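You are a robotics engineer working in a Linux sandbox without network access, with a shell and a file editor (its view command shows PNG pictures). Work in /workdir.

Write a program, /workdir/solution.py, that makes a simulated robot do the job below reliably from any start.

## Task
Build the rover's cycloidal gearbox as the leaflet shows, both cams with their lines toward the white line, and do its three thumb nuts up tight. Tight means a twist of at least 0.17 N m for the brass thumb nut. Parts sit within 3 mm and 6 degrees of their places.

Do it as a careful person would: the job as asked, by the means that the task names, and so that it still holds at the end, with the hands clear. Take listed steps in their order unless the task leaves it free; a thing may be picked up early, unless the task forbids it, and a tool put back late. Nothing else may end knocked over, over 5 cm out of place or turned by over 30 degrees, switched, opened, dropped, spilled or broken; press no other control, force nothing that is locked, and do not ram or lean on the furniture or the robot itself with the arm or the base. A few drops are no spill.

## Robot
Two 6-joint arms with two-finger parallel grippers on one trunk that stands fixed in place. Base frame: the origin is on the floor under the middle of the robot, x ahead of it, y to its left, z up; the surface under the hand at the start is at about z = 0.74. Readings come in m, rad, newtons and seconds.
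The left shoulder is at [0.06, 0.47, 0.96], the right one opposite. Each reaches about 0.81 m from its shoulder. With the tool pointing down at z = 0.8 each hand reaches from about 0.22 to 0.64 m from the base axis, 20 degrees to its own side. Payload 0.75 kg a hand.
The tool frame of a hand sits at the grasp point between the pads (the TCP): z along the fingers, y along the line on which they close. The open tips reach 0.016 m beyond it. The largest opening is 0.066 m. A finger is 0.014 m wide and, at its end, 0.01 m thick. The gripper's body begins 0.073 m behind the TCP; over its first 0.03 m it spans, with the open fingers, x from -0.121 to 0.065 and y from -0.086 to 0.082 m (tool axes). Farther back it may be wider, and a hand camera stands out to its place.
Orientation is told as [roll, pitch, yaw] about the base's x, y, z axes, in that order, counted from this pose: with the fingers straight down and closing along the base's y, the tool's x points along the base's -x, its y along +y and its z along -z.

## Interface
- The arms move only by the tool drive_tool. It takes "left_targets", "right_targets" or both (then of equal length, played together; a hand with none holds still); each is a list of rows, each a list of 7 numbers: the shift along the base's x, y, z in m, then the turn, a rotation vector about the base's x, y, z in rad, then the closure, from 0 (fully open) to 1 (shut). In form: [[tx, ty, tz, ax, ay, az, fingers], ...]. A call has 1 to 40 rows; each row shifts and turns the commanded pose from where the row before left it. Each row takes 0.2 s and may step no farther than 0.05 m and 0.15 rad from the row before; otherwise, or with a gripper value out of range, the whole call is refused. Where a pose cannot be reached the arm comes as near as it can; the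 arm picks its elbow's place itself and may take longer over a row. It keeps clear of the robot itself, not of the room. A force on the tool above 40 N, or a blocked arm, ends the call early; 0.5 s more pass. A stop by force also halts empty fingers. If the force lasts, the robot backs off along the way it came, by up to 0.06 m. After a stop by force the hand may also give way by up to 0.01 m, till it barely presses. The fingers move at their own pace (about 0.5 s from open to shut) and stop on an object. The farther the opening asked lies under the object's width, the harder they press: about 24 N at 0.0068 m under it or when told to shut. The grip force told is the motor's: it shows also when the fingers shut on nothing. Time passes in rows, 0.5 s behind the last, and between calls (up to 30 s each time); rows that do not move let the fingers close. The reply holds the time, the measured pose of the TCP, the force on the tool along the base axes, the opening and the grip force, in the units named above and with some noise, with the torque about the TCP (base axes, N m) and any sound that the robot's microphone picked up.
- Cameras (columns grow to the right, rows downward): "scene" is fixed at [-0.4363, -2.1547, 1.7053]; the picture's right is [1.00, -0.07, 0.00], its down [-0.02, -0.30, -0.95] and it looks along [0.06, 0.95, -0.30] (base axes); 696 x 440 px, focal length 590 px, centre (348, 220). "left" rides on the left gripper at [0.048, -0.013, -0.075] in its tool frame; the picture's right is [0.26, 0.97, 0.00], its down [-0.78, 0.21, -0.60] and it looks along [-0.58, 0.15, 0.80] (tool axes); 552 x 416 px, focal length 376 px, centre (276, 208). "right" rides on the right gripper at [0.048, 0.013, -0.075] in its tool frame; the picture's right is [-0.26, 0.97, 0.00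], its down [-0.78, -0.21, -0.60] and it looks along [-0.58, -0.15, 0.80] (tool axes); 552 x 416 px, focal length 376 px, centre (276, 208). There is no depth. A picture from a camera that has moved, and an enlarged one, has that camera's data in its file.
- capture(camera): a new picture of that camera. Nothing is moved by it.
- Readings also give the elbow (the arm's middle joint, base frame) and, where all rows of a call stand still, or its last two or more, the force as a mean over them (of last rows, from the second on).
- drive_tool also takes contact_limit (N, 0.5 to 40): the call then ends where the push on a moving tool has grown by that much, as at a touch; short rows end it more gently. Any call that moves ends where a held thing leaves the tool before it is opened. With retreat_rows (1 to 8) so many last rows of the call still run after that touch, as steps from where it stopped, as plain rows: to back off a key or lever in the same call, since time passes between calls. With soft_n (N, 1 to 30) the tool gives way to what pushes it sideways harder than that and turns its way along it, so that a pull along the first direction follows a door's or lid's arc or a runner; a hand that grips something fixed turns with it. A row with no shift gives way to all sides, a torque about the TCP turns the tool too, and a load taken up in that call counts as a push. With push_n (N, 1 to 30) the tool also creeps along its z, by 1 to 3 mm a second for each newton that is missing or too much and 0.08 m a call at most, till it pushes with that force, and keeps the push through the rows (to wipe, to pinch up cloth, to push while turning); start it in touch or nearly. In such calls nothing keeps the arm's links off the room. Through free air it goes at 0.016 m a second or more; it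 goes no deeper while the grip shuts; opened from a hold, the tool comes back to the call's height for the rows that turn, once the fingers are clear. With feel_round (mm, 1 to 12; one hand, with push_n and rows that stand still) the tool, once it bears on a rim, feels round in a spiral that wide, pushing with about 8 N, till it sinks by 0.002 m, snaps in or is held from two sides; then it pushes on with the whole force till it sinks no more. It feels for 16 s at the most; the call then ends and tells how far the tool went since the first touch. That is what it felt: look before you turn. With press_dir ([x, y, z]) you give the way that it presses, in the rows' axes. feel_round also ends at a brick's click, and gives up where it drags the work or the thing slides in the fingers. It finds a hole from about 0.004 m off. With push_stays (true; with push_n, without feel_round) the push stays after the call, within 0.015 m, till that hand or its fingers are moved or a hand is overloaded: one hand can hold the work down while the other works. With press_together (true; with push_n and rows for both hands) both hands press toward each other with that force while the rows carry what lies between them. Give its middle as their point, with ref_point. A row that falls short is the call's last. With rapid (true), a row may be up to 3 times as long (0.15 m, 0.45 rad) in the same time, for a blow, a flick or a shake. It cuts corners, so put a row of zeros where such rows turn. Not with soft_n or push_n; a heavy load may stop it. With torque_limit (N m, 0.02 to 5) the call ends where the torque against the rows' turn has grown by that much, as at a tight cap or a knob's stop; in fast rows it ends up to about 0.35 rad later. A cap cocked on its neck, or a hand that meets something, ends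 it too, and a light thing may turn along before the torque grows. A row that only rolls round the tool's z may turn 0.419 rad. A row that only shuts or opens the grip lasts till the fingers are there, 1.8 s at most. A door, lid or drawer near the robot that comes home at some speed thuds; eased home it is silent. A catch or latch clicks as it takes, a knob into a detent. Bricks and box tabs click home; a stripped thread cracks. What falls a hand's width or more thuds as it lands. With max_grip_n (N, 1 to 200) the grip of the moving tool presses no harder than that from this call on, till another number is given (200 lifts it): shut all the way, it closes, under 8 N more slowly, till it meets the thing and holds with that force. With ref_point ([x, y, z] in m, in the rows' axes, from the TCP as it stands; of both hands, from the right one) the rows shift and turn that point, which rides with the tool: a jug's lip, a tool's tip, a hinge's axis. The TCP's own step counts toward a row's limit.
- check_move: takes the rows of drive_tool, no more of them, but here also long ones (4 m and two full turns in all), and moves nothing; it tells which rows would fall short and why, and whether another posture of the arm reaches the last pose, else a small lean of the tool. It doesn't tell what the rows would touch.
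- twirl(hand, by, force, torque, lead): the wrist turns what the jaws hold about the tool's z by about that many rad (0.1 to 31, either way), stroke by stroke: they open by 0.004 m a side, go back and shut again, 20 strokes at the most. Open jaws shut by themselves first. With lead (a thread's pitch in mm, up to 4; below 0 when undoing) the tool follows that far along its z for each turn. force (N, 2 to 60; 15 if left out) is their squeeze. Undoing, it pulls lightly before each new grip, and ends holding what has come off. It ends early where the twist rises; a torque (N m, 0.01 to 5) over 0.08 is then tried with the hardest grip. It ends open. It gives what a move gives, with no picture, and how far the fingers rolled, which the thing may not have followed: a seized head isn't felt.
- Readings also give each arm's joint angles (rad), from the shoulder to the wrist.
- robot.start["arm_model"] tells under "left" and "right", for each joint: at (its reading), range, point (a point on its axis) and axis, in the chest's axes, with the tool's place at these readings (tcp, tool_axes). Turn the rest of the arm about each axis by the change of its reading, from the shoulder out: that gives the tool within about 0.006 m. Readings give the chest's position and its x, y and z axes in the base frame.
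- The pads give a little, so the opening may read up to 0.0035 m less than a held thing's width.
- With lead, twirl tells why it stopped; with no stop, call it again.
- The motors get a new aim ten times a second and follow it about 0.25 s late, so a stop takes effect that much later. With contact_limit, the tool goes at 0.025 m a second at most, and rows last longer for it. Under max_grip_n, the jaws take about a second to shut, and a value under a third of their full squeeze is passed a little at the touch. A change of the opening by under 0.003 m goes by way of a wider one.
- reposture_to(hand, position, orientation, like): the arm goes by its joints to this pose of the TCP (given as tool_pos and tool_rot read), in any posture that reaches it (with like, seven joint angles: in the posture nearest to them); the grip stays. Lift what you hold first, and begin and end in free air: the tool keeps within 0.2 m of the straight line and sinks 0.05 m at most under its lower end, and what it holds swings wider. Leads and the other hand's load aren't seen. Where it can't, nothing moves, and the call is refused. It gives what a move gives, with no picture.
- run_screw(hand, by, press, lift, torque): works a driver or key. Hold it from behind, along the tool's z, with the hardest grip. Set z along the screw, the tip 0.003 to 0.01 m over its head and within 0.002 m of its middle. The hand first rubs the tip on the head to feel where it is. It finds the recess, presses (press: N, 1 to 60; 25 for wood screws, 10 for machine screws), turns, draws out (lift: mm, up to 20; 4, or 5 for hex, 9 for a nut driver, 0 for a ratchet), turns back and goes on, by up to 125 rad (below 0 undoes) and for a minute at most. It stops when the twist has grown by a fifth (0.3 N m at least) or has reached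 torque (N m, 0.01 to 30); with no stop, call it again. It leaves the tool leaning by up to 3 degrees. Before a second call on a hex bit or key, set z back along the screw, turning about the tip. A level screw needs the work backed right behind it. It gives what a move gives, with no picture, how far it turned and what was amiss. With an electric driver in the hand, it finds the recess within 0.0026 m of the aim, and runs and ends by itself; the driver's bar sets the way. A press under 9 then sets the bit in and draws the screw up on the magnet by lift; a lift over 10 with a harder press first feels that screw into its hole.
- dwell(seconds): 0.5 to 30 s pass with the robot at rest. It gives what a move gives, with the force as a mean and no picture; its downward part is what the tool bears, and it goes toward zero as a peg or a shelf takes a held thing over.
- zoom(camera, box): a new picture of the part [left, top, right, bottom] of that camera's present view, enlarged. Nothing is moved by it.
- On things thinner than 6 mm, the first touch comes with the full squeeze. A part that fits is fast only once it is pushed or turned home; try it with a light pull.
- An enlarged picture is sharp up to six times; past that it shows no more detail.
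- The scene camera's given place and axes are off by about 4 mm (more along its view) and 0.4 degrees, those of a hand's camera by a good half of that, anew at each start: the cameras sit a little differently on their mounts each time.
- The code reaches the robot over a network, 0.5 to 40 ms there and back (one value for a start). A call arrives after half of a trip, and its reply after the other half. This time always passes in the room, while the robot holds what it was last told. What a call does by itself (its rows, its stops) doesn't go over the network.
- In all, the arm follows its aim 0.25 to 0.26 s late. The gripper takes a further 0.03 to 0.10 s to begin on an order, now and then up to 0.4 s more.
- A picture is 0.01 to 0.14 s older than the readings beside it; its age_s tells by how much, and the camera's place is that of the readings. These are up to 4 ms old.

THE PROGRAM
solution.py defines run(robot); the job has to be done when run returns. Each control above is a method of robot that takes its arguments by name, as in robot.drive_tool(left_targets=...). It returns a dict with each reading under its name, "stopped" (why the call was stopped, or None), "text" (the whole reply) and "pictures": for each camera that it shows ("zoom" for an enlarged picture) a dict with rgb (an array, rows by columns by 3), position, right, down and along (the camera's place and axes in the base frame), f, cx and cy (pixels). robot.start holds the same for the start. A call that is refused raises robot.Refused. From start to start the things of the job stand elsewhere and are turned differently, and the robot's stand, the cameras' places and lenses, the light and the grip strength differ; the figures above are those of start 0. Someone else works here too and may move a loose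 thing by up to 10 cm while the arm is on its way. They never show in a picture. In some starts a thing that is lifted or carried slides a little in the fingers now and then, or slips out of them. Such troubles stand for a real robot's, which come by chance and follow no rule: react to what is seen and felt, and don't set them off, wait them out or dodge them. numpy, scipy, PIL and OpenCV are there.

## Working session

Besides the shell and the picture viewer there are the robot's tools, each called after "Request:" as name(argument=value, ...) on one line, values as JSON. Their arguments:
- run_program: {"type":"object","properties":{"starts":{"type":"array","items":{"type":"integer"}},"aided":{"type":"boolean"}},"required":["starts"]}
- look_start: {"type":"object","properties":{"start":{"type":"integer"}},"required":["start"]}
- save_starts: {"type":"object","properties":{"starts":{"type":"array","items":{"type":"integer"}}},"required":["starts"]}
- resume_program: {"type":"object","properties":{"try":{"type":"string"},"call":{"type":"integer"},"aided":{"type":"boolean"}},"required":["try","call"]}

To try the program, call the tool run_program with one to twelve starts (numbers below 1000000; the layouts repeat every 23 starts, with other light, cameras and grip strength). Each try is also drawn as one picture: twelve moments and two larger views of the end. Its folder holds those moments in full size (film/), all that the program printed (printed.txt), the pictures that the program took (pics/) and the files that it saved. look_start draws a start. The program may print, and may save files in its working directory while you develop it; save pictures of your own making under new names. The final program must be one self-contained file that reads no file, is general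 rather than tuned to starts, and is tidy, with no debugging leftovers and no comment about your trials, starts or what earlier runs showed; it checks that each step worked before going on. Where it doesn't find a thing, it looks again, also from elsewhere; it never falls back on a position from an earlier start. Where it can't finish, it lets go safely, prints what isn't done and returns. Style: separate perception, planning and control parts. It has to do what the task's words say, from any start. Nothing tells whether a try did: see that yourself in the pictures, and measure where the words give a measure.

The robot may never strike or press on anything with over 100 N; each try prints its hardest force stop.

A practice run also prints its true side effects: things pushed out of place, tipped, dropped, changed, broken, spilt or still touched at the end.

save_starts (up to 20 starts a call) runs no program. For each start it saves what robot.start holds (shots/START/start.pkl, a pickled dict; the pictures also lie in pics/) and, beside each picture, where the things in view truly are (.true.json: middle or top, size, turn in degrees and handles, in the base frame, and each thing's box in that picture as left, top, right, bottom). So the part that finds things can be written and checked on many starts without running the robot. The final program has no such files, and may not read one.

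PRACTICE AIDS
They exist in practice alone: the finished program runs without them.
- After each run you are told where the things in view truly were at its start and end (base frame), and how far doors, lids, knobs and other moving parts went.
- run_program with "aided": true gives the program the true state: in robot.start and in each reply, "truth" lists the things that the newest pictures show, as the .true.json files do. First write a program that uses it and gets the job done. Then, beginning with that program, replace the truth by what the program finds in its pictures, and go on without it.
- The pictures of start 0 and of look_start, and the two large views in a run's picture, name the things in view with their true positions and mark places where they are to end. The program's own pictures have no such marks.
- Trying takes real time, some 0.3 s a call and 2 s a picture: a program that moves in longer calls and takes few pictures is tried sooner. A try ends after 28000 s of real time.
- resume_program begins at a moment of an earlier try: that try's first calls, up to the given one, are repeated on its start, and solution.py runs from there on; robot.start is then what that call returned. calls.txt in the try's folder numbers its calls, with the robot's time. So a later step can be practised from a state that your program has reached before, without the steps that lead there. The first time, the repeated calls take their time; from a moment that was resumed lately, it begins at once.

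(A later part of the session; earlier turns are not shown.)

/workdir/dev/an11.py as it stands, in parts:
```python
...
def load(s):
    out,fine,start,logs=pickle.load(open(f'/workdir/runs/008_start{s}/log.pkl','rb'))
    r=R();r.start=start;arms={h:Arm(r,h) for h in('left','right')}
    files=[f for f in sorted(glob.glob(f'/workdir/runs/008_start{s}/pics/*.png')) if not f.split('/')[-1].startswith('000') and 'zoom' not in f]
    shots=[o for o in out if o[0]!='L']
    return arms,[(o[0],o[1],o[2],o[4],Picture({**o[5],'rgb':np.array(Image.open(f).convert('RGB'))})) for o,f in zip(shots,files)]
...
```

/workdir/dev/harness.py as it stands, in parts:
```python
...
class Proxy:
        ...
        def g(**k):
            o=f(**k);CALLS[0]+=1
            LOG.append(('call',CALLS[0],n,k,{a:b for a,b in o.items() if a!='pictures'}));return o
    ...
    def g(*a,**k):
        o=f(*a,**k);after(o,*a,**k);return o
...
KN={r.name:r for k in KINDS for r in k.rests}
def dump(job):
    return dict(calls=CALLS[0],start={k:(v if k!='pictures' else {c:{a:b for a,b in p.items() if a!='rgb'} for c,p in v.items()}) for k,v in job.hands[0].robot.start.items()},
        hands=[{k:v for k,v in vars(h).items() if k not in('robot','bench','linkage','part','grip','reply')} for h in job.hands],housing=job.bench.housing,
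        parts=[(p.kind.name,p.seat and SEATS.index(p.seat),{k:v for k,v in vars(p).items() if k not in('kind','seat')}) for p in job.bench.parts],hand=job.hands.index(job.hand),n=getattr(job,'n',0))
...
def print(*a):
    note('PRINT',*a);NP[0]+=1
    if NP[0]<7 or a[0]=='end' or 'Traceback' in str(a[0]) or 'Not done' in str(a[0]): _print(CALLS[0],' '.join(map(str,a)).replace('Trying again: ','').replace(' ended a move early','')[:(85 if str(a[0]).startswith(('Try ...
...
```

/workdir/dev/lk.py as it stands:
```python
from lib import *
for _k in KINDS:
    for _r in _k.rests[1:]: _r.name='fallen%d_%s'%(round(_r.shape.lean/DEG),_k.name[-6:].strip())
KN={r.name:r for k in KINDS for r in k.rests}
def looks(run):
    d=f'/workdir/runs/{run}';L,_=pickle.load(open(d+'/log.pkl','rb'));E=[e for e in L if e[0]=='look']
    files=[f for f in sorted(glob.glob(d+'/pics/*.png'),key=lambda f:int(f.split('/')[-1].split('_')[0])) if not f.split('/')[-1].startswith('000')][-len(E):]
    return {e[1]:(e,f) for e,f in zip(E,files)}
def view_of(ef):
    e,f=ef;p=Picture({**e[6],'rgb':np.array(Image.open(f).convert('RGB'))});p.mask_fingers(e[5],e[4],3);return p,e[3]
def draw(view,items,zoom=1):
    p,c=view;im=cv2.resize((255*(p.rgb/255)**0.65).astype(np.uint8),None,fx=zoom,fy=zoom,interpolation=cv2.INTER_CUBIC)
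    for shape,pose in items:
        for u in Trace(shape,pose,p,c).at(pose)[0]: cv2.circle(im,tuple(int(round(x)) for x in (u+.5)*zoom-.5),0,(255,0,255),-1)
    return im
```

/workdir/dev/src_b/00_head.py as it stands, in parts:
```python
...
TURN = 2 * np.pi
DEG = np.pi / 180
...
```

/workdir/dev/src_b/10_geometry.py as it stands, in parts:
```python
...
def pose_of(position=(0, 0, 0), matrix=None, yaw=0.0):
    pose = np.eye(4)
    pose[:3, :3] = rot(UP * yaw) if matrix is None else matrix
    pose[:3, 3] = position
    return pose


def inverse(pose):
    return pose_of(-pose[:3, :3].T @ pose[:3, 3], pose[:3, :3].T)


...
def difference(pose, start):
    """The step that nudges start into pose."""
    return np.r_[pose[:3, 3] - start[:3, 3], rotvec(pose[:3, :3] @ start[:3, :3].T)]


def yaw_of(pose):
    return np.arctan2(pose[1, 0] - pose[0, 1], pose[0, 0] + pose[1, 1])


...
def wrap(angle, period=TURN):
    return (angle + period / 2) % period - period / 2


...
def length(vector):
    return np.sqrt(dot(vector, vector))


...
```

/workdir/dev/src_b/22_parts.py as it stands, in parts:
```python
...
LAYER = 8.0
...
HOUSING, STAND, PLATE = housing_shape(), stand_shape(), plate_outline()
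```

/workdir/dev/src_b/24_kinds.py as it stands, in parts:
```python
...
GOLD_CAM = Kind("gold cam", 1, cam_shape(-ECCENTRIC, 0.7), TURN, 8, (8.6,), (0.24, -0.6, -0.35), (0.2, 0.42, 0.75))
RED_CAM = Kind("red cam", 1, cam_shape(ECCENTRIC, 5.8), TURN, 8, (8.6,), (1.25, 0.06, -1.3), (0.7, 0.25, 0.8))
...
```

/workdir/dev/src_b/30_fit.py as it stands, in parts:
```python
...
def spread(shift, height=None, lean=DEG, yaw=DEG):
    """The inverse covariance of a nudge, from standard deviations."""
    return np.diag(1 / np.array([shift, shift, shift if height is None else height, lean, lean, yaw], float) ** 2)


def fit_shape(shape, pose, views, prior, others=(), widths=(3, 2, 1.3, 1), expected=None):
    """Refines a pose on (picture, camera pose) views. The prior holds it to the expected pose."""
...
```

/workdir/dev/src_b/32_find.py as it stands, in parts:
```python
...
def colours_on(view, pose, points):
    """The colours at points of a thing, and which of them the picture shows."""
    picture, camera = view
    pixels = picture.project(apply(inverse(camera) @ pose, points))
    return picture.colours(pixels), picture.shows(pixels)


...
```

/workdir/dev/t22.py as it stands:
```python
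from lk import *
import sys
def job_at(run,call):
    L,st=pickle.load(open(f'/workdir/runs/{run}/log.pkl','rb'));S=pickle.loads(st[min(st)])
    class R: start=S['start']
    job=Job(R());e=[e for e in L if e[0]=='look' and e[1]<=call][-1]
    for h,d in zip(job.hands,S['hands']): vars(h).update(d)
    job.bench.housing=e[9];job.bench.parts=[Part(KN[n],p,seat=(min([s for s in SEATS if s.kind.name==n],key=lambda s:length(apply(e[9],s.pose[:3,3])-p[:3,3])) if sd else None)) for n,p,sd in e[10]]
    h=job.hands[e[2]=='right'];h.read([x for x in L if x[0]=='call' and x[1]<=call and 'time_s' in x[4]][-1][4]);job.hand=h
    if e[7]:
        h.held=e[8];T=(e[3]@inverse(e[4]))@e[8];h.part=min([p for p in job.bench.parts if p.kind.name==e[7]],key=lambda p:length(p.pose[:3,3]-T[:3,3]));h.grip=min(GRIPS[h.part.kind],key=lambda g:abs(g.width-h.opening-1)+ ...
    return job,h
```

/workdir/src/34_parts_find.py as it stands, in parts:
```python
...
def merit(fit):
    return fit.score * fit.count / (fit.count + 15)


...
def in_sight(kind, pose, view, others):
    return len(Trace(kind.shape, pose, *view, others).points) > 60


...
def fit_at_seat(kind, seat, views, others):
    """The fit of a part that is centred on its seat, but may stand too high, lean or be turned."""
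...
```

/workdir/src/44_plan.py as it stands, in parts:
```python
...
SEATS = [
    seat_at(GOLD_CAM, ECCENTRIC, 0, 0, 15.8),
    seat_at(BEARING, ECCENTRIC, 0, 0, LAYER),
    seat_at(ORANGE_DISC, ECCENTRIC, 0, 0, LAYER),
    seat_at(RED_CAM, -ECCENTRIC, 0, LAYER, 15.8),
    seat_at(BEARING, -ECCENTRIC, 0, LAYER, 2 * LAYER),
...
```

Request:
run_program(starts=[69,73,77,78], aided=true)

```text
start 69: the program ran to its end; ended at 565 s after 294 calls; force stops 0; side effects: none; picture: runs/046_start69/film.png
truly, at the start (base frame, m): ball bearing middle [0.329, -0.073, 0.744], turned 72.0 degrees; orange lobed disc middle [0.399, 0.292, 0.744], turned 38.0 degrees; red cam middle [0.395, -0.195, 0.744], turned -34.0 degrees; ball bearing middle [0.513, -0.304, 0.744], turned -61.0 degrees; blue lobed disc middle [0.49, -0.219, 0.744], turned 167.0 degrees; white roller middle [0.478, 0.301, 0.751], turned 126.0 degrees; white roller middle [0.567, 0.367, 0.751], turned 75.0 degrees; white roller middle [0.519, 0.246, 0.751], turned -129.0 degrees; white roller middle [0.548, 0.122, 0.751], turned -97.0 degrees; white roller middle [0.648, 0.239, 0.751], turned 3.0 degrees; white roller middle [0.373, 0.076, 0.751], turned -170.0 degrees; output hub middle [0.431, 0.158, 0.763], turned -77.0 degrees; green gearbox cover middle [0.402, -0.416, 0.744], turned 160.0 degrees; brass thumb nut middle [0.607, 0.016, 0.748], turned -168.0 degrees; brass thumb nut middle [0.362, 0.18, 0.748], turned 2.0 degrees; brass thumb nut middle [0.325, -0.122, 0.748], turned -126.0 degrees
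truly, at the end (base frame, m): ball bearing middle [0.45, -0.047, 0.808], turned 60.0 degrees; orange lobed disc middle [0.449, -0.052, 0.8], turned -30.0 degrees; blue lobed disc middle [0.449, -0.046, 0.808], turned -150.0 degrees; output hub middle [0.431, 0.158, 0.763], turned -77.0 degrees; green gearbox cover middle [0.402, -0.416, 0.744], turned 160.0 degrees; brass thumb nut middle [0.607, 0.016, 0.748], turned -168.0 degrees; brass thumb nut middle [0.325, -0.122, 0.748], turned -126.0 degrees
99 18 parts [450.33 -45.95]
294 end 564.8 cpu 130 MB 355

start 73: the program ran to its end; ended at 601 s after 314 calls; force stops 0; side effects: none; picture: runs/046_start73/film.png
truly, at the start (base frame, m): gold cam middle [0.514, -0.139, 0.744], turned 120.0 degrees; ball bearing middle [0.517, 0.305, 0.744], turned 77.0 degrees; orange lobed disc middle [0.608, 0.346, 0.744], turned -136.0 degrees; red cam middle [0.576, -0.065, 0.744], turned 103.0 degrees; ball bearing middle [0.326, -0.233, 0.744], turned -58.0 degrees; blue lobed disc middle [0.59, -0.155, 0.744], turned -34.0 degrees; white roller middle [0.386, 0.344, 0.751], turned 66.0 degrees; white roller middle [0.367, 0.144, 0.751], turned 104.0 degrees; white roller middle [0.405, 0.146, 0.751], turned -99.0 degrees; white roller middle [0.392, 0.187, 0.751], turned -65.0 degrees; white roller middle [0.65, 0.107, 0.751], turned -21.0 degrees; white roller middle [0.502, 0.175, 0.751], turned 115.0 degrees; white roller middle [0.312, 0.378, 0.751], turned -18.0 degrees; output hub middle [0.412, 0.452, 0.763], turned 39.0 degrees; green gearbox cover middle [0.488, -0.375, 0.744], turned -36.0 degrees; brass thumb nut middle [0.306, 0.028, 0.748], turned 31.0 degrees
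truly, at the end (base frame, m): gold cam middle [0.45, -0.003, 0.8], turned -89.0 degrees; ball bearing middle [0.45, -0.003, 0.8], turned 58.0 degrees; orange lobed disc middle [0.45, -0.003, 0.8], turned -151.0 degrees; red cam middle [0.45, 0.003, 0.808], turned -92.0 degrees; blue lobed disc middle [0.451, 0.003, 0.808], turned 30.0 degrees; output hub middle [0.412, 0.452, 0.763], turned 39.0 degrees; green gearbox cover middle [0.488, -0.375, 0.744], turned -36.0 degrees; brass thumb nut middle [0.306, 0.028, 0.748], turned 31.0 degrees
106 18 parts [445.11   0.98]
153 the orange disc cannot be put down as it sits in the fingers.
314 end 600.8 cpu 138 MB 291

start 77: the program ran to its end; ended at 1128 s after 674 calls; force stops 0; side effects: none; picture: runs/046_start77/film.png
truly, at the start (base frame, m): gold cam middle [0.32, -0.183, 0.744], turned -106.0 degrees; ball bearing middle [0.356, 0.251, 0.744], turned 107.0 degrees; orange lobed disc middle [0.588, -0.071, 0.744], turned -73.0 degrees; red cam middle [0.32, -0.129, 0.744], turned 145.0 degrees; ball bearing middle [0.358, -0.257, 0.744], turned 82.0 degrees; blue lobed disc middle [0.357, -0.364, 0.744], turned 171.0 degrees; white roller middle [0.42, 0.096, 0.751], turned 88.0 degrees; white roller middle [0.411, 0.15, 0.751], turned -10.0 degrees; white roller middle [0.292, 0.266, 0.751], turned 25.0 degrees; white roller middle [0.563, 0.057, 0.751], turned 70.0 degrees; white roller middle [0.404, 0.211, 0.751], turned 165.0 degrees; white roller middle [0.4, 0.313, 0.751], turned -62.0 degrees; output hub middle [0.48, 0.255, 0.763], turned 92.0 degrees; green gearbox cover middle [0.518, -0.406, 0.744], turned -64.0 degrees; brass thumb nut middle [0.399, -0.19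, 0.748], turned 15.0 degrees; brass thumb nut middle [0.573, -0.168, 0.748], turned 177.0 degrees
truly, at the end (base frame, m): ball bearing middle [0.451, -0.047, 0.808], turned -150.0 degrees; orange lobed disc middle [0.451, -0.053, 0.8], turned 147.0 degrees; red cam middle [0.45, -0.047, 0.808], turned -95.0 degrees; ball bearing middle [0.45, -0.053, 0.8], turned 87.0 degrees; blue lobed disc middle [0.45, -0.047, 0.808], turned 89.0 degrees; output hub middle [0.48, 0.255, 0.763], turned 92.0 degrees; green gearbox cover middle [0.518, -0.406, 0.744], turned -64.0 degrees; brass thumb nut middle [0.399, -0.19, 0.748], turned 15.0 degrees; brass thumb nut middle [0.573, -0.168, 0.748], turned 177.0 degrees
101 18 parts [452.74 -51.42]
167 the orange disc has swung in the fingers.
609 the ball bearing is no longer where it was seen.
674 end 1127.5 cpu 223 MB 318

start 78: the program ran to its end; ended at 2575 s after 1284 calls; force stops 0; side effects: none; picture: runs/046_start78/film.png
truly, at the start (base frame, m): ball bearing middle [0.379, -0.08, 0.744], turned -158.0 degrees; orange lobed disc middle [0.525, 0.405, 0.744], turned 57.0 degrees; red cam middle [0.608, -0.128, 0.744], turned 27.0 degrees; ball bearing middle [0.537, -0.115, 0.744], turned -133.0 degrees; blue lobed disc middle [0.403, -0.23, 0.744], turned 87.0 degrees; white roller middle [0.454, 0.359, 0.751], turned 22.0 degrees; white roller middle [0.372, 0.25, 0.751], turned 106.0 degrees; white roller middle [0.407, 0.324, 0.751], turned 169.0 degrees; white roller middle [0.434, 0.407, 0.751], turned 80.0 degrees; white roller middle [0.572, 0.242, 0.751], turned -76.0 degrees; white roller middle [0.527, 0.319, 0.751], turned -152.0 degrees; output hub middle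 [0.433, 0.471, 0.763], turned -92.0 degrees; green gearbox cover middle [0.517, -0.291, 0.744], turned 90.0 degrees; brass thumb nut middle [0.599, 0.369, 0.748], turned -17.0 degrees; brass thumb nut middle [0.478, 0.21, 0.748], turned 95.0 degrees; brass thumb nut middle [0.376, 0.119, 0.748], turned 150.0 degrees
truly, at the end (base frame, m): blue lobed disc middle [0.501, 0.053, 0.808], turned -149.0 degrees; output hub middle [0.433, 0.471, 0.763], turned -92.0 degrees; green gearbox cover middle [0.517, -0.291, 0.744], turned 90.0 degrees; brass thumb nut middle [0.376, 0.119, 0.748], turned 150.0 degrees
103 18 parts [497.86  50.42]
179 the orange disc has swung in the fingers.
230 the orange disc is not to be seen on its seat.
365 no orange disc is to be seen.
433 no orange disc is to be seen.
682 the blue disc does not show on its seat.
1284 end 2574.9 cpu 376 MB 336
```

```bash
cd /workdir; for s in 69 73; do echo $s; grep EXP runs/046_start$s/notes.txt | cut -c1-100; done; for s in 77 78; do echo $s; grep EXP runs/046_start$s/notes.txt | head -20| cut -c1-100; done
```

```text
69
176 EXP gold cam start -6 age 0 disc 0 [ 0.58 -1.17  0.03] -0.1 lean 0.3
179 EXP gold cam y+1 -3 age 0 disc 0 [-0.47 -0.25  0.32] -0.3 lean 0.6
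181 EXP gold cam x2 1 age 0 disc 0 [-1.26  0.4   0.37] -0.5 lean 0.3
183 EXP gold cam x4 4 age 0 disc 0 [-0.81  1.47  0.27] -0.4 lean 0.2
185 EXP gold cam x7 4 age 0 disc 0 [-1.38  1.13  0.22] 0.2 lean 0.6
187 EXP gold cam y-1 -2 age 0 disc 0 [-1.11 -0.48  0.43] 0.0 lean 0.7
189 EXP gold cam x2 0 age 0 disc 0 [-1.57  0.55  0.43] -0.2 lean 0.8
191 EXP gold cam x4 0 age 0 disc 0 [-1.61  0.76  0.58] -0.2 lean 1.2
193 EXP gold cam x7 1 age 0 disc 0 [-1.57  0.84  0.82] -0.2 lean 1.7
195 EXP gold cam aligned 1 age 0 disc 0 [-1.51  0.85  0.82] -0.2 lean 1.7
268 EXP red cam start 7 age 0 disc 0 [ 0.82 -1.3   0.48] 0.3 lean 0.5
270 EXP red cam y+1 -4 age 0 disc 0 [-0.83  1.06  1.51] 0.3 lean 0.2
272 EXP red cam x2 -5 age 0 disc 0 [-0.62  1.8   1.43] 0.3 lean 0.3
274 EXP red cam x4 -6 age 0 disc 0 [-1.47  1.24  1.34] 0.4 lean 0.2
276 EXP red cam x7 -4 age 0 disc 1 [-1.55  1.06 -0.11] 0.5 lean 0.9
278 EXP red cam y-1 0 age 0 disc 0 [-1.92  0.15  0.01] 0.4 lean 0.9
280 EXP red cam x2 0 age 0 disc 0 [-1.9   0.53  0.15] 0.4 lean 1.2
282 EXP red cam x4 0 age 0 disc 1 [-1.86  0.46  0.38] 0.5 lean 1.5
285 EXP red cam x7 0 age 0 disc 1 [-1.86  0.54  0.02] 1.1 lean 1.3
289 EXP red cam aligned 1 age 0 disc 0 [-1.75 -0.7   0.91] 0.1 lean 1.8
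73
179 EXP gold cam start -1 age 0 disc 0 [-1.01 -0.67  1.4 ] -0.0 lean 0.7
181 EXP gold cam y+1 2 age 0 disc 0 [ 0.45 -0.96  1.77] -0.2 lean 0.4
183 EXP gold cam x2 0 age 0 disc 0 [-0.87 -0.42  0.15] -0.1 lean 0.3
185 EXP gold cam x4 0 age 0 disc 0 [-1.02 -0.77  2.36] -0.1 lean 0.6
187 EXP gold cam x7 0 age 0 disc 0 [-1.4  -0.21  2.92] -0.1 lean 0.9
190 EXP gold cam y-1 0 age 0 disc 0 [-1.09 -1.06  3.23] -0.1 lean 0.8
192 EXP gold cam x2 -1 age 0 disc 0 [-1.29 -0.93  3.38] -0.1 lean 0.8
194 EXP gold cam x4 0 age 0 disc 0 [-1.36 -0.54  4.37] -0.3 lean 1.1
196 EXP gold cam x7 -1 age 0 disc -1 [-0.77  0.86 11.09] -0.7 lean 1.4
198 EXP gold cam aligned -1 age 0 disc -1 [ 0.09  0.54 11.12] -0.6 lean 1.4
287 EXP red cam start 9 age 0 disc 0 [ 0.83 -1.04  1.35] 0.0 lean 0.6
289 EXP red cam y+1 6 age 0 disc 0 [-0.64 -0.11  2.43] 0.2 lean 0.8
291 EXP red cam x2 3 age 0 disc 0 [-1.37  0.59  1.17] 0.1 lean 0.4
294 EXP red cam x4 0 age 0 disc 0 [-1.52  0.49 -0.36] -0.1 lean 0.3
296 EXP red cam x7 0 age 0 disc 0 [-1.7   0.74 -0.47] -0.4 lean 0.3
298 EXP red cam y-1 3 age 0 disc -1 [-1.03  0.63  0.07] -0.6 lean 0.6
300 EXP red cam x2 -1 age 0 disc -1 [-0.73  0.81 -0.2 ] -0.8 lean 0.2
302 EXP red cam x4 0 age 0 disc -1 [-1.46  1.02  1.39] -1.0 lean 0.6
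304 EXP red cam x7 -1 age 0 disc -1 [-1.22  1.11  0.26] -1.0 lean 1.4
308 EXP red cam aligned -2 age 0 disc 0 [-0.63  1.24  2.27] -0.0 lean 1.4
77
238 EXP gold cam start -6 age 0 disc 0 [ 1.06 -0.9   3.06] 0.3 lean 0.1
241 EXP gold cam y+1 -1 age 0 disc 0 [ 1.05 -0.61  2.98] 0.4 lean 0.4
243 EXP gold cam x2 0 age 0 disc 1 [-0.09  0.12  2.81] 0.6 lean 0.6
245 EXP gold cam x4 0 age 0 disc 0 [-0.91  0.71  1.68] 0.3 lean 0.9
247 EXP gold cam x7 0 age 0 disc -5 [ 0.18 -0.    0.92] -4.7 lean 1.3
249 EXP gold cam y-1 -1 age 0 disc -5 [ 0.42 -0.72  1.36] -4.9 lean 0.9
251 EXP gold cam x2 0 age 0 disc -5 [-0.9   0.75  0.77] -5.2 lean 0.7
253 EXP gold cam x4 -1 age 0 disc -6 [-1.2   0.59  0.87] -5.7 lean 0.5
255 EXP gold cam x7 0 age 0 disc -8 [-1.08  0.53  0.87] -7.5 lean 0.4
263 EXP gold cam aligned 2 age 0 disc -4 [0.67 0.8  0.9 ] -4.3 lean 1.4
283 EXP gold cam start 2 age 0 disc 0 [-0.7   0.33  0.26] -0.0 lean 0.5
285 EXP gold cam y+1 6 age 0 disc 0 [-0.54  1.19  0.57] 0.1 lean 0.9
287 EXP gold cam x2 1 age 0 disc 0 [-0.87  0.6   0.62] -0.0 lean 0.6
289 EXP gold cam x4 -1 age 0 disc 0 [-1.28  0.24  0.28] -0.4 lean 0.3
291 EXP gold cam x7 0 age 0 disc -4 [-1.04  0.71  0.09] -4.4 lean 0.4
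294 EXP gold cam y-1 -1 age 0 disc -5 [-0.95  1.05  0.37] -4.7 lean 0.1
296 EXP gold cam x2 0 age 0 disc -5 [-1.21  0.92 -0.02] -4.8 lean 0.0
298 EXP gold cam x4 0 age 0 disc -5 [-1.28  0.88  0.09] -5.2 lean 0.1
300 EXP gold cam x7 1 age 0 disc -7 [-1.14  1.18  0.11] -6.7 lean 0.2
307 EXP gold cam aligned 10 age 0 disc -3 [0.88 1.74 0.22] -2.8 lean 0.4
78
161 EXP gold cam start 3 age 0 disc 0 [-0.68  0.28  0.2 ] -0.2 lean 0.6
163 EXP gold cam y+1 5 age 0 disc 0 [1.08 1.13 1.32] -0.3 lean 0.9
165 EXP gold cam x2 4 age 0 disc -1 [0.34 0.28 3.36] -0.6 lean 1.2
167 EXP gold cam x4 0 age 0 disc -1 [-0.39  0.02  2.01] -0.8 lean 1.7
169 EXP gold cam x7 -5 age 0 disc -2 [-0.15 -1.61  2.08] -2.4 lean 2.1
171 EXP gold cam y-1 -6 age 0 disc -2 [-0.51 -1.44  4.19] -2.3 lean 1.9
173 EXP gold cam x2 -5 age 0 disc -2 [-0.96 -1.16  4.68] -2.5 lean 2.2
175 EXP gold cam x4 0 age 0 disc -3 [-0.6  -1.1   5.09] -2.8 lean 2.9
178 EXP gold cam x7 3 age 0 disc -7 [ 2.19  3.44 15.8 ] -7.7 lean 15.5
202 EXP gold cam start -1 age 0 disc 0 [-0.84 -0.6   4.78] -0.0 lean 0.7
205 EXP gold cam y+1 4 age 0 disc 0 [1.15 0.71 7.03] -0.1 lean 0.7
207 EXP gold cam x2 1 age 0 disc 0 [ 0.72 -0.79  5.99] -0.3 lean 0.3
209 EXP gold cam x4 3 age 0 disc 0 [0.23 0.34 4.75] -0.3 lean 0.5
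211 EXP gold cam x7 0 age 0 disc -1 [-0.16 -0.44  6.22] -0.5 lean 1.8
213 EXP gold cam y-1 0 age 0 disc -1 [ 2.09 -2.91  9.65] -0.8 lean 1.6
215 EXP gold cam x2 0 age 0 disc -1 [-1.51  0.06  9.78] -0.7 lean 1.6
217 EXP gold cam x4 0 age 0 disc -1 [-3.38  0.64 10.9 ] -0.8 lean 1.6
219 EXP gold cam x7 0 age 0 disc -1 [-3.55  2.16 17.75] -1.2 lean 2.4
224 EXP gold cam aligned 0 age 0 disc 0 [-3.23  2.21 20.2 ] -0.0 lean 2.2
539 EXP gold cam start 1 age 0 disc 0 [-0.96 -0.3   0.27] -0.2 lean 0.8
```

```bash
cd /workdir/dev; sed -n 1,127p ../src/20_shape.py | grep -n "def \|class " ; grep -n "def colours_on" -A12 ../src/32_find.py; cat > t42.py <<'EOF'
from t22 import *
# collects views of seated cams with true yaw
data=[]
for r in sorted(glob.glob('/workdir/runs/04[456]_*')):
    run=r.split('/')[-1];L=pickle.load(open(r+'/log.pkl','rb'))[0];Lk=looks(run)
    T={l[1]:l[4].get('truth') for l in L if l[0]=='call'}
    if run=='046_start78': Lk={c:v for c,v in Lk.items() if c<230}
    for c,(e,f) in Lk.items():
        seated=[p for p in e[10] if p[2]];names=[p[0] for p in seated]
        if e[7] and 'cam' in e[7] or 'output hub' in names or e[7]=='output hub': continue
        name='red cam' if 'red cam' in names else 'gold cam' if 'gold cam' in names else None
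        if not name or length(e[3][:3,3]-e[9][:3,3])>190: continue
        t=[t for t in T.get(c) or T.get(c-1) or [] if t['name']==name]
        if not t: continue
        state='%d%s'%(min(len(seated),7),'h' if e[7] else '')
        if state in('2h','5h'):
            if ((e[3]@inverse(e[4]))@e[8])[2,3]>e[9][2,3]+(5 if state=='2h' else 13): continue
        elif state.endswith('h'): continue
        data.append((run,c,name,state,t[0]['yaw']+90,(e,f)))
pickle.dump(data,open('cams.pkl','wb'))
import collections;print(collections.Counter((d[2],d[3]) for d in data))
EOF
python t42.py
```

```text
5:class Shape:
8:    def __init__(self, radius, cell=0.2):
20:    def solid(self, mask, low, high):
25:    def within(self, outline):
30:    def line(self, start, end, weight=1.0, step=0.7):
36:    def polygon(self, corners, z, weight=1.0, step=0.7):
40:    def curve(self, outline, z, weight=1.0, keep=slice(None)):
44:    def circle(self, radius, z, at=(0, 0), weight=1.0, step=0.8):
47:    def barrel(self, radius, low, high, at=(0, 0), weight=1.0):
51:    def _edge(self, points, tangents, weight):
56:    def edges_from(self, eye):
69:    def contains(self, points):
73:    def room(self, points):
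83:    def hides(self, points, eye):
101:class Tipped(Shape):
104:    def __init__(self, upright, middle, lean):
111:    def frame_at(self, lean):
116:    def edges_from(self, eye):
120:    def hides(self, points, eye):
124:def ring(radius, at=(0, 0), step=0.8):
40:def colours_on(view, pose, points):
41-    """The colours at points of a thing, and which of them the picture shows."""
42-    picture, camera = view
43-    pixels = picture.project(apply(inverse(camera) @ pose, points))
44-    return picture.colours(pixels), picture.shows(pixels)
45-
46-
47-def white_line_yaw(view, pose):
48-    yaws = np.arange(0, TURN, DEG)
49-    strips = [[apply(pose_of(yaw=yaw), [(x, y, 0) for x in range(8, 28)]) for yaw in yaws] for y in (-3, 0, 3)]
50-    left, middle, right = (colours_on(view, pose, strip)[0].sum(2) for strip in strips)
51-    return yaws[np.percentile(middle - np.maximum(left, right), 30, axis=1).argmax()]
52-
Counter({('gold cam', '2h'): 97, ('red cam', '7'): 82, ('red cam', '5h'): 65, ('gold cam', '3'): 47, ('gold cam', '2'): 22, ('red cam', '5'): 22, ('gold cam', '1'): 21, ('red cam', '6'): 21, ('red cam', '4'): 16})
```

```bash
cd /workdir/dev; cat > t43.py <<'EOF'
from t22 import *
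import collections
data=pickle.load(open('cams.pkl','rb'));res=collections.defaultdict(list);cache=[]
for run,c,name,state,true,ef in data:
    e=ef[0];v=view_of(ef);kind=KN[name];seat=SEATS[0 if kind is GOLD_CAM else 3]
    held=[(KN[e[7]].shape,e[3]@inverse(e[4])@e[8])] if e[7] else []
    others=[(KN[n].shape,p) for n,p,s in e[10] if s and n!=name]+held
    f=fit_shape(HOUSING,e[9],[v],spread(1.0,1.0,0.2*DEG,0.2*DEG),others+[(kind.shape,e[9]@seat.pose)]);H=f.pose if f.score>0.5 and f.count>80 else e[9]
    cache.append((H,[(n,p) for n,p,s in e[10] if s and n!=name]+([(e[7],held[0][1])] if held else [])))
pickle.dump(cache,open('cams2.pkl','wb'))
EOF
time python t43.py
cat > t44.py <<'EOF'
from t22 import *
import collections
data=pickle.load(open('cams.pkl','rb'));cache=pickle.load(open('cams2.pkl','rb'));res=collections.defaultdict(list)
LINE={GOLD_CAM:(2.0,7.6),RED_CAM:(6.2,7.8)}
def line_yaw(kind,pose,view):
    yaws=np.arange(-20,20.1,0.5)*DEG
    def strip(ys): return np.array([colours_on(view,pose@pose_of(yaw=yaw),np.array([(x,y,LAYER) for x in np.linspace(*LINE[kind],6) for y in ys]))[0].reshape(6,-1,3).mean(1) for yaw in yaws])
    c=(strip((-0.6,-0.2,0.2,0.6))-strip((-1.7,-1.3,-1.0,1.0,1.3,1.7)))
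    c=(-c.sum(2) if kind is GOLD_CAM else c[...,1]+c[...,2]).mean(1)
    w=np.maximum(c-0.7*c.max(),0)
    return (w@yaws/w.sum() if c.max()>0 else 0),c.max()
def cam_yaw(kind,seat,view,others):
    pose=seat
    for _ in range(2):
        fit=fit_shape(kind.shape,pose,[view],spread(0.4,0.3,0.3*DEG,0.1*DEG),others,(2,1.3,1),expected=pose_of(seat[:3,3],yaw=yaw_of(pose)))
        y,c=line_yaw(kind,fit.pose,view);pose=fit.pose@pose_of(yaw=y)
    f2=fit_shape(kind.shape,pose,[view],spread(0.4,0.3,0.3*DEG,3*DEG),others,(1.3,1))
    return wrap(yaw_of(pose)-yaw_of(seat),TURN),c/view[0].grain,fit,wrap(yaw_of(f2.pose)-yaw_of(seat),TURN)
if __name__=='__main__':
  for (run,c,name,state,true,ef),(H,oth) in zip(data,cache):
    v=view_of(ef);kind=KN[name];seat=H@SEATS[0 if kind is GOLD_CAM else 3].pose;others=[(HOUSING,H)]+[(KN[n].shape,p) for n,p in oth]
    y,ct,fit,y2=cam_yaw(kind,seat,v,others)
    old=difference(fit_at_seat(kind,seat,[v],others).pose,seat)[5] if len(sys.argv)>1 else 0
    res[state].append((y/DEG-true,y2/DEG-true,old/DEG-true,ct,fit.score,fit.count,c,int(run[:3]),int(run[9:])))
  for s in sorted(res):
    a=np.array(res[s]);print(s,len(a),'line',np.percentile(a[:,0],[0,10,50,90,100]).round(1),'refit',np.percentile(a[:,1],[0,10,50,90,100]).round(1),'old',np.percentile(a[:,2],[0,10,50,90,100]).round(1))
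    for r in a[abs(a[:,0])>3.5][:6]: print('     ',r.round(1))
EOF
time python t44.py x
```

```text
1 21 line [0.  0.2 0.8 1.3 1.7] refit [-0.2 -0.1  0.2  1.   1.1] old [-0.9 -0.2  0.1  0.8  1.5]
2 22 line [-7.3 -4.8  1.1  1.6 25.8] refit [-7.3 -4.9  0.4  0.9 25.8] old [-0.   0.   0.4  0.9  1.3]
      [ -5.6  -5.4   0.5  73.9   0.8 137.  165.   44.   70. ]
      [ -7.3  -7.3   0.    0.    0.    0.  211.   44.   74. ]
      [ 25.8  25.8   0.    0.    0.    0.  213.   44.   74. ]
      [ -5.4  -5.5   0.2  61.6   0.8 144.  143.   46.   69. ]
2h 97 line [-27.3  -0.8   0.6   2.1  37.6] refit [-27.3  -0.7   0.6   1.7  37.6] old [-13.4  -2.4   0.5   2.3  10.1]
      [-13.3 -14.5  -0.8  16.2   0.4 146.  194.   44.   70. ]
      [-27.3 -27.3  -1.    0.4   0.    0.  182.   44.   71. ]
      [ -5.1  -4.5  -1.4  51.4   0.7 146.  174.   44.   77. ]
      [ -5.2  -4.9  -0.7  55.    0.6 143.  176.   44.   77. ]
      [ 37.6  37.6   2.    0.2   0.    0.  148.   44.   79. ]
      [ -4.7  -4.2   0.9  72.7   0.7 150.  167.   44.   79. ]
3 47 line [-27.   -3.5   1.6   4.2  40.7] refit [-27.   -2.3   1.2   3.6  40.7] old [-12.5  -0.7   0.9   2.6   7. ]
      [-16.5 -16.5   7.    0.    0.    0.  226.   44.   70. ]
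      [ 40.7  40.7   7.    0.    0.    0.  229.   44.   70. ]
      [-27. -27.   0.   0.   0.   0. 185.  44.  73.]
      [ -4.4  -3.5   0.4  55.6   0.8 142.  179.   44.   77. ]
      [-12.9 -12.4   2.3  43.7   0.6 143.  170.   44.   79. ]
      [-13.8 -13.8   1.    0.    0.    0.  204.   46.   73. ]
4 16 line [-20.3  -0.6  -0.    0.6   8.9] refit [-20.3  -0.5  -0.    1.    8.9] old [-5.3 -1.7 -0.   1.2  1.8]
      [-20.3 -20.3   0.    4.7   0.    0.  192.   44.   69. ]
      [  8.9   8.9  -2.    0.    0.    0.  212.   44.   79. ]
5 22 line [-26.3 -20.    0.3   0.7  21.3] refit [-26.3 -20.    0.5   1.9  21.3] old [-5.  -3.   0.8  2.6 15.6]
      [  4.5   4.5   1.    0.    0.    0.  248.   44.   71. ]
      [ 21.3  21.3   1.    0.    0.    0.  250.   44.   71. ]
      [ -8.7  -8.7  -1.    0.5   0.    0.  286.   44.   74. ]
      [-26.3 -26.3  -1.    1.3   0.    0.  288.   44.   74. ]
      [-21.2 -21.2   1.   42.4   0.    0.  287.   44.   76. ]
      [-24.8 -24.8   1.   98.6   0.    0.  289.   44.   76. ]
5h 65 line [-5.  -2.1 -0.4  1.4 16.1] refit [-5.1 -2.3 -0.5  1.7 16.1] old [-12.4  -3.3  -0.9   2.1  14. ]
      [ 13.  13.   1.   0.   0.   0. 253.  44.  71.]
      [ 16.1  16.1   1.    2.8   0.    0.  293.   44.   76. ]
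      [ -4.3  -4.5  -3.5 137.3   0.7 182.  261.   44.   78. ]
      [ -4.7  -5.1  -6.4 144.9   0.7 182.  262.   44.   78. ]
      [ -5.  -5.  -5.  -0.   0.   0. 264.  44.  80.]
6 21 line [-9.  -1.6 -0.6  6.2 10.9] refit [-9.  -1.8 -0.4  6.2 10.9] old [-9.  -6.9 -1.5  1.   2.1]
      [  9.4   9.4  -9.    1.6   0.    0.  229.   44.   69. ]
      [ -9.   -9.   -9.   -0.7   0.    0.  231.   44.   69. ]
      [ -7.7  -7.7  -4.    0.    0.    0.  282.   44.   71. ]
      [ 10.9  10.9   1.    0.    0.    0.  309.   44.   76. ]
      [  6.2   6.2  -4.    0.    0.    0.  246.   44.   77. ]
7 82 line [-36.  -10.3   0.   10.2  25. ] refit [-36.  -11.7   0.5  10.2  25. ] old [-23.  -16.   -1.    2.    8.9]
      [ -4.7  -4.6 -18.7  89.    1.  109.  248.   44.   69. ]
      [-18.  -18.  -12.3   2.3   0.    0.  266.   44.   69. ]
      [ -4.2  -4.3 -17.8 183.3   0.8 111.  303.   44.   69. ]
      [ 16.1  15.8 -18.5  15.    0.8  78.  323.   44.   69. ]
      [ 11.1  11.1  -1.    0.4   0.    0.  308.   44.   70. ]
      [ -5.2  -5.2  -4.    0.    0.    0.  298.   44.   71. ]
real	0m24.023s
user	0m22.466s
sys	0m0.305s

real	1m54.033s
user	1m53.959s
sys	0m0.168s
```

```bash
cd /workdir/dev; cat > t45.py <<'EOF'
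from t44 import *
def m1(kind,seat,view,others):
    pose=seat
    for widths in ((5,4,3,2,1.3,1),(2,1.3,1)):
        fit=fit_shape(kind.shape,pose,[view],spread(0.7,0.3,0.3*DEG,0.1*DEG),others,widths)
        y,c=line_yaw(kind,fit.pose,view);pose=fit.pose@pose_of(yaw=y)
    f2=fit_shape(kind.shape,pose,[view],spread(0.7,0.3,0.3*DEG,3*DEG),others,(1.3,1))
    return f2,c
def m2(kind,seat,view,others):
    out=[]
    for sh in (0,-0.7,0.7):
        fit=fit_shape(kind.shape,seat@pose_of((0,sh,0)),[view],spread(0.7,0.3,0.3*DEG,0.1*DEG),others,(3,2,1.3,1))
        y,c=line_yaw(kind,fit.pose,view)
        out.append((fit_shape(kind.shape,fit.pose@pose_of(yaw=y),[view],spread(0.7,0.3,0.3*DEG,3*DEG),others,(2,1.3,1)),c))
    return max(out,key=lambda o:merit(o[0]))
def m3(kind,seat,view,others):
    out=[]
    for sh in (0,-0.7,0.7):
        fit=fit_shape(kind.shape,seat@pose_of((0,sh,0)),[view],spread(0.7,0.3,0.3*DEG,0.1*DEG),others,(3,2,1.3,1))
        y,c=line_yaw(kind,fit.pose,view)
        out.append((fit_shape(kind.shape,fit.pose@pose_of(yaw=y),[view],spread(0.7,0.3,0.3*DEG,0.7*DEG),others,(2,1.3,1)),c))
    return max(out,key=lambda o:merit(o[0]))
R={m:collections.defaultdict(list) for m in (m1,m2,m3)}
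for (run,c,name,state,true,ef),(H,oth) in zip(data,cache):
    v=view_of(ef);kind=KN[name];seat=H@SEATS[0 if kind is GOLD_CAM else 3].pose;others=[(HOUSING,H)]+[(KN[n].shape,p) for n,p in oth]
    if not in_sight(kind,seat,v,others): continue
    for m in R:
        f,ct=m(kind,seat,v,others);d=difference(f.pose,seat)
        R[m][state].append((d[5]/DEG-true,true,ct/v[0].grain,f.score,f.count,c,int(run[:3]),int(run[9:])))
for m in R:
  print(m.__name__)
  for s in sorted(R[m]):
    a=np.array(R[m][s]);g=(a[:,3]>0.6)&(a[:,2]>15);print(s,len(a),g.sum(),np.percentile(a[g,0],[0,10,50,90,100]).round(1))
    if m is m2:
      for r in a[(abs(a[:,0])>3)&g][:5]: print('     ',r.round(1))
EOF
time python t45.py
```

```text
m1
1 20 20 [-0.2 -0.1  0.1  1.   1.1]
2 20 20 [0.  0.3 0.7 0.9 1.1]
2h 92 91 [-5.1 -0.1  0.6  1.2  6.7]
3 36 35 [-8.7  0.4  1.3  2.7  3.9]
4 13 13 [-0.6 -0.6  0.2  0.8  1.2]
5 13 13 [-0.3  0.2  1.1  2.1  2.4]
5h 61 61 [-3.6 -1.8 -0.4  1.6  2.5]
6 14 14 [-2.3 -1.8 -0.5  0.3  1.7]
7 45 39 [-4.5 -3.8  0.5  2.5  7.1]
m2
1 20 20 [-0.4 -0.2  0.1  0.9  1.1]
2 20 20 [-0.   0.2  0.4  0.7  0.9]
2h 92 92 [-0.4 -0.   0.5  1.1  2.2]
3 36 34 [-1.7  0.1  0.9  2.4  2.8]
4 13 13 [-0.6 -0.5  0.1  0.9  1.4]
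5 13 13 [-0.4 -0.3  0.8  2.   2.1]
5h 61 61 [-2.6 -1.7 -0.3  1.1  2.3]
6 14 14 [-2.3 -2.1 -0.5  0.3  2.1]
7 45 39 [-4.9 -2.   0.5  2.4  7.1]
      [  6.6  10.   64.3   0.8 139.  316.   44.   73. ]
      [ -3.1  10.   88.9   0.9 182.  399.   44.   73. ]
      [  6.2   4.  111.    0.9 168.  309.   44.   77. ]
      [ -4.9   4.   27.7   0.9  99.  394.   44.   77. ]
      [  7.1   0.   28.5   0.9  95.  355.   44.   79. ]
m3
1 20 20 [-0.2  0.1  0.5  1.1  1.4]
2 20 20 [-1.1  0.4  0.8  1.3  1.5]
2h 92 91 [-0.7 -0.1  0.6  1.2  4. ]
3 36 35 [-9.1 -0.5  1.   2.9  3.2]
4 13 13 [-0.7 -0.5 -0.   0.2  0.7]
5 13 13 [-0.8  0.   0.5  0.8  1.7]
5h 61 61 [-3.2 -2.  -0.1  0.6  1.9]
6 14 14 [-2.9 -2.4 -0.6  0.4  1.5]
7 45 39 [-3.4 -1.8  0.3  2.8  6.5]
real	2m40.357s
user	2m39.865s
sys	0m0.251s
```

```bash
cd /workdir; grep -n "way=-UP" src/*.py; grep -n "def in_work_area" -A4 src/34_parts_find.py; grep -n "def fit_at_seat" -A14 src/34_parts_find.py; sed -n 120,186p src/22_parts.py; cat src/00_head.py src/10_geometry.py
```

```text
src/50_arm.py:95:    def bend(self, joints, way=-UP):
src/50_arm.py:99:    def follow(self, path, push=None, load=0.0, let_up=True, way=-UP):
src/50_arm.py:173:    def inch(self, goals, point, push=None, way=-UP):
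202:def in_work_area(pose, housing, depth=215):
203-    """Whether a part could stand there. Some depth behind the housing the leaflet begins, whose drawings look like parts."""
204-    x, y = pose[:2, 3] - housing[:2, 3]
205-    return -215 < x < (depth if abs(y) < 320 else 300) and abs(y) < 595 and STAND.room(apply(inverse(housing), pose[:3, 3])) > 0.5
206-
137:def fit_at_seat(kind, seat, views, others):
138-    """The fit of a part that is centred on its seat, but may stand too high, lean or be turned."""
139-    def best_of(starts):
140-        prior = spread(0.4, 1.5, 2 * DEG, 10 * DEG)
141-        return max((fit_shape(kind.shape, start, views, prior, others, (4, 3, 2, 1.3, 1)) for start in starts), key=merit)
142-
143-    heights = [height for height in (0, 2.5, 5, 8, 12, 16, 21) if height < 2.7 * kind.shape.top]
144-    best = best_of([shifted(seat, UP * height) for height in heights] + [seat @ pose_of(yaw=yaw) for yaw in yaw_trials(kind)[1:]])
145-    if best.score < 0.65:
146-        leaning = best_of([shifted(start, UP * more) for start in propped(kind, seat, (4, 9)) for more in (0, 5)])
147-        best = leaning if merit(leaning) > merit(best) + 0.08 else best
148-    return best
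149-
150-
151-def spot_parts(view, kinds, housing):
        shape.barrel(2.5, 1.5, 15, at, 1.5)
    return shape


def cover_shape():
    """Two rings and three arms; the first arm lies along x."""
    shape = Shape(69.2, 0.25)
    body = (shape.r < 46.9) & (shape.r > 34.3) | (shape.r < 23.4)
    for angle in np.arange(3) * TURN / 3:
        turn = rot(UP * angle)[:2, :2]
        u, v = (turn[0, k] * shape.x + turn[1, k] * shape.y for k in (0, 1))
        body = (body | (np.hypot(u - np.clip(u, 0, 60), v) < 8.8)) & (np.hypot(u - 60, v) > 3.7)
        for z in (0, LAYER):
            shape.circle(3.5, z, turn @ [60, 0], 1.5 if z else 0.5)
            shape.curve((polar(9, np.linspace(-1.5, 1.5, 34)) + [60, 0]) @ turn.T, z, keep=slice(1, -1))
            for side, (start, end) in itertools.product((-9, 9), ((23, 32), (47.5, 59))):
                shape.line((*turn @ [start, side], z), (*turn @ [end, side], z))
            for radius, gap in ((47.15, 0.21), (34.05, 0.29), (23.6, 0.42)):
                shape.curve(polar(radius, angle + np.linspace(gap, TURN / 3 - gap, int(radius * 2))), z, keep=slice(1, -1))
    shape.circle(14.6, 0)
    shape.circle(14.6, LAYER)
    shape.solid(body & (shape.r > 14.85), 0, LAYER)
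    return shape


def nut_shape():
    """A knurled head on a narrow collar."""
    shape = Shape(12.5, 0.1)
    shape.solid((shape.r < 11.8) & (shape.r > 3.45), 6, 15)
    shape.solid((shape.r < 11.2) & (shape.r > 3.45), 5, 16)
    shape.solid((shape.r < 6.35) & (shape.r > 3.45), 0, 16)
    for radius, z, weight in ((11.4, 16, 0.8), (3.3, 16, 3.5), (12.1, 15, 0.05), (12.1, 5.8, 0.2), (11.5, 5, 0.5), (6.5, 0, 0.8), (3.3, 0, 3.5)):
        shape.circle(radius, z, weight=weight, step=0.5)
    shape.barrel(12.2, 6.5, 15, weight=0.5)
    shape.barrel(6.5, 0, 5)
    return shape


def finger_corners(opening, side, depth):
    """The corners of one wedge-shaped finger in the tool frame, from its tip back by depth."""
    return np.array([[x, side * (opening / 2 + y), TIP_Z - d] for d in (0, depth)
                     for x in (TIP_X - 5 - 0.348 * d, TIP_X + 5 + 0.198 * d) for y in (0.05 + 0.094 * d, 1.7 + 0.442 * d)])


def finger_outline(opening, eye):
    """The edges of both fingers' ends that stand against the background."""
    shape = Shape(1)
    shape.solid(shape.r < 0.3, -0.1, 0.1)
    for side in (-1, 1):
        corners = finger_corners(opening, side, 22)
        rays = corners - eye
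        hull = cv2.convexHull((rays[:, :2] / rays[:, 2:]).astype(np.float32), returnPoints=False).ravel()
        for a, b in zip(hull, np.roll(hull, -1)):
            if min(a, b) < 4:
                shape.line(corners[a], corners[b], 2 if max(a, b) < 4 else 1)
    return shape


def plate_outline():
    shape = Shape(1)
    shape.solid(shape.r < 0.3, -0.1, 0.1)
    shape.circle(68.95, -0.6)
    return shape


HOUSING, STAND, PLATE = housing_shape(), stand_shape(), plate_outline()

"""Builds the cycloidal gearbox with two soft-jointed arms and their hand cameras.

Lengths are in mm and angles in rad, except at the robot's interface. A pose is a 4 x 4 matrix.
The file has five parts: geometry, shapes, perception, planning and control.
"""
import itertools
from dataclasses import dataclass

import cv2
import numpy as np
from scipy import ndimage

cv2.setNumThreads(1)

TABLE_Z = 740.0
UP = np.array([0.0, 0.0, 1.0])
TURN = 2 * np.pi
DEG = np.pi / 180


class Trouble(Exception):
    """A step did not work out; its text says what was seen or felt."""


class Stopped(Trouble):
    """The robot ended a move early."""


# ======================================================================================
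# Geometry
# ======================================================================================

def rot(vector):
    return cv2.Rodrigues(np.asarray(vector, float))[0]


def rotvec(matrix):
    return cv2.Rodrigues(np.ascontiguousarray(matrix[:3, :3]))[0].ravel()


def pose_of(position=(0, 0, 0), matrix=None, yaw=0.0):
    pose = np.eye(4)
    pose[:3, :3] = rot(UP * yaw) if matrix is None else matrix
    pose[:3, 3] = position
    return pose


def inverse(pose):
    return pose_of(-pose[:3, :3].T @ pose[:3, 3], pose[:3, :3].T)


def apply(pose, points):
    return np.asarray(points, float) @ pose[:3, :3].T + pose[:3, 3]


def nudged(pose, step):
    """The pose shifted by step[:3] and turned about its own origin by step[3:], in the outer axes."""
    return pose_of(pose[:3, 3] + step[:3], rot(step[3:]) @ pose[:3, :3])


def shifted(pose, shift):
    return pose_of(pose[:3, 3] + shift, pose[:3, :3])


def difference(pose, start):
    """The step that nudges start into pose."""
    return np.r_[pose[:3, 3] - start[:3, 3], rotvec(pose[:3, :3] @ start[:3, :3].T)]


def yaw_of(pose):
    return np.arctan2(pose[1, 0] - pose[0, 1], pose[0, 0] + pose[1, 1])


def lean_of(pose):
    return np.arccos(np.clip(pose[2, 2], -1, 1))


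def wrap(angle, period=TURN):
    return (angle + period / 2) % period - period / 2


def polar(radius, angle):
    return np.stack([radius * np.cos(angle), radius * np.sin(angle)], -1)


def length(vector):
    return np.sqrt(dot(vector, vector))


def dot(a, b):
    return np.einsum("...i,...i", a, b)
```

```bash
cd /workdir; echo 77; python - <<'EOF'
import pickle,numpy as np
L=pickle.load(open('/workdir/runs/044_start77/log.pkl','rb'))[0]
last={}
for l in L:
    if l[0]=='call' and l[1]>385 and l[1]<425:
        for t in l[4].get('truth') or []:
            if t['name'] in('red cam','blue lobed disc','orange lobed disc'):
                k=(tuple(t['centre']),t['yaw'])
                if last.get(t['name'])!=k: print(l[1],l[2],t['name'],k);last[t['name']]=k
EOF
awk '$1>=394 && $1<=416' runs/044_start77/notes.txt
```

```text
77
386 drive_tool orange lobed disc ((0.449, -0.053, 0.8), 90.0)
386 drive_tool red cam ((0.45, -0.048, 0.808), -86.0)
386 drive_tool blue lobed disc ((0.45, -0.048, 0.808), -29.0)
410 drive_tool blue lobed disc ((0.45, -0.047, 0.808), -29.0)
411 drive_tool orange lobed disc ((0.449, -0.053, 0.8), 92.0)
411 drive_tool red cam ((0.45, -0.048, 0.808), -80.0)
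411 drive_tool blue lobed disc ((0.449, -0.048, 0.808), -28.0)
412 drive_tool orange lobed disc ((0.449, -0.053, 0.8), 91.0)
394  housing [-0.09 -0.4  -0.19] [0.06 0.06 0.03]
394  INSPECT roller 0.89 365 [-0.2  -0.51  0.8 ] [ 0.34  0.59 -2.22]
394 STATE 12
394 MOVE roller left tilt 24 cost 2.82 w 16.00 seat [295. 266.] t=728
398  locate roller 0.97 370 [ 0.07 -0.69 -0.  ] -1.6 
400  locate roller 0.96 363 [-0.05 -0.17  0.03] -0.6 
401  inch [ 0.29 -0.37  0.1 ] [-0.21 -0.06  0.18]
402  opening 0.00 14.80 21.60
403  held 0.92 262 [ 0.07  0.22 -0.1 ] [-0.53  0.11  0.24]
405  held 0.94 260 [ 0.43 -0.02 -0.31] [-0.09  0.19  0.04]
405  housing [-0.27  0.01 -0.2 ] [-0.01  0.08  0.22]
407  inch [-0.2   0.41 -2.15] [ 0.76 -0.   -0.03]
408  held 0.96 260 [-0.03 -0.04 -0.11] [ 0.03 -0.28 -0.01]
408  housing [-0.46  0.18 -0.22] [-0.01  0.17  0.06]
410  sink [ 0.18  0.3  -1.04]
411  opening 18.50 18.90 0.10
413  housing [-0.6   0.27  0.03] [-0.02 -0.06 -0.13]
413  INSPECT roller 0.95 344 [-0.19 -0.35  0.23] [-0.01  0.07 -0.35]
413 STATE 13
413 MOVE output hub left tilt 24 cost 1.86 w 18.90 seat [484. 255.] t=796
416  locate output hu 0.76 595 [ 0.11 -1.2   0.03] -1.1 
```

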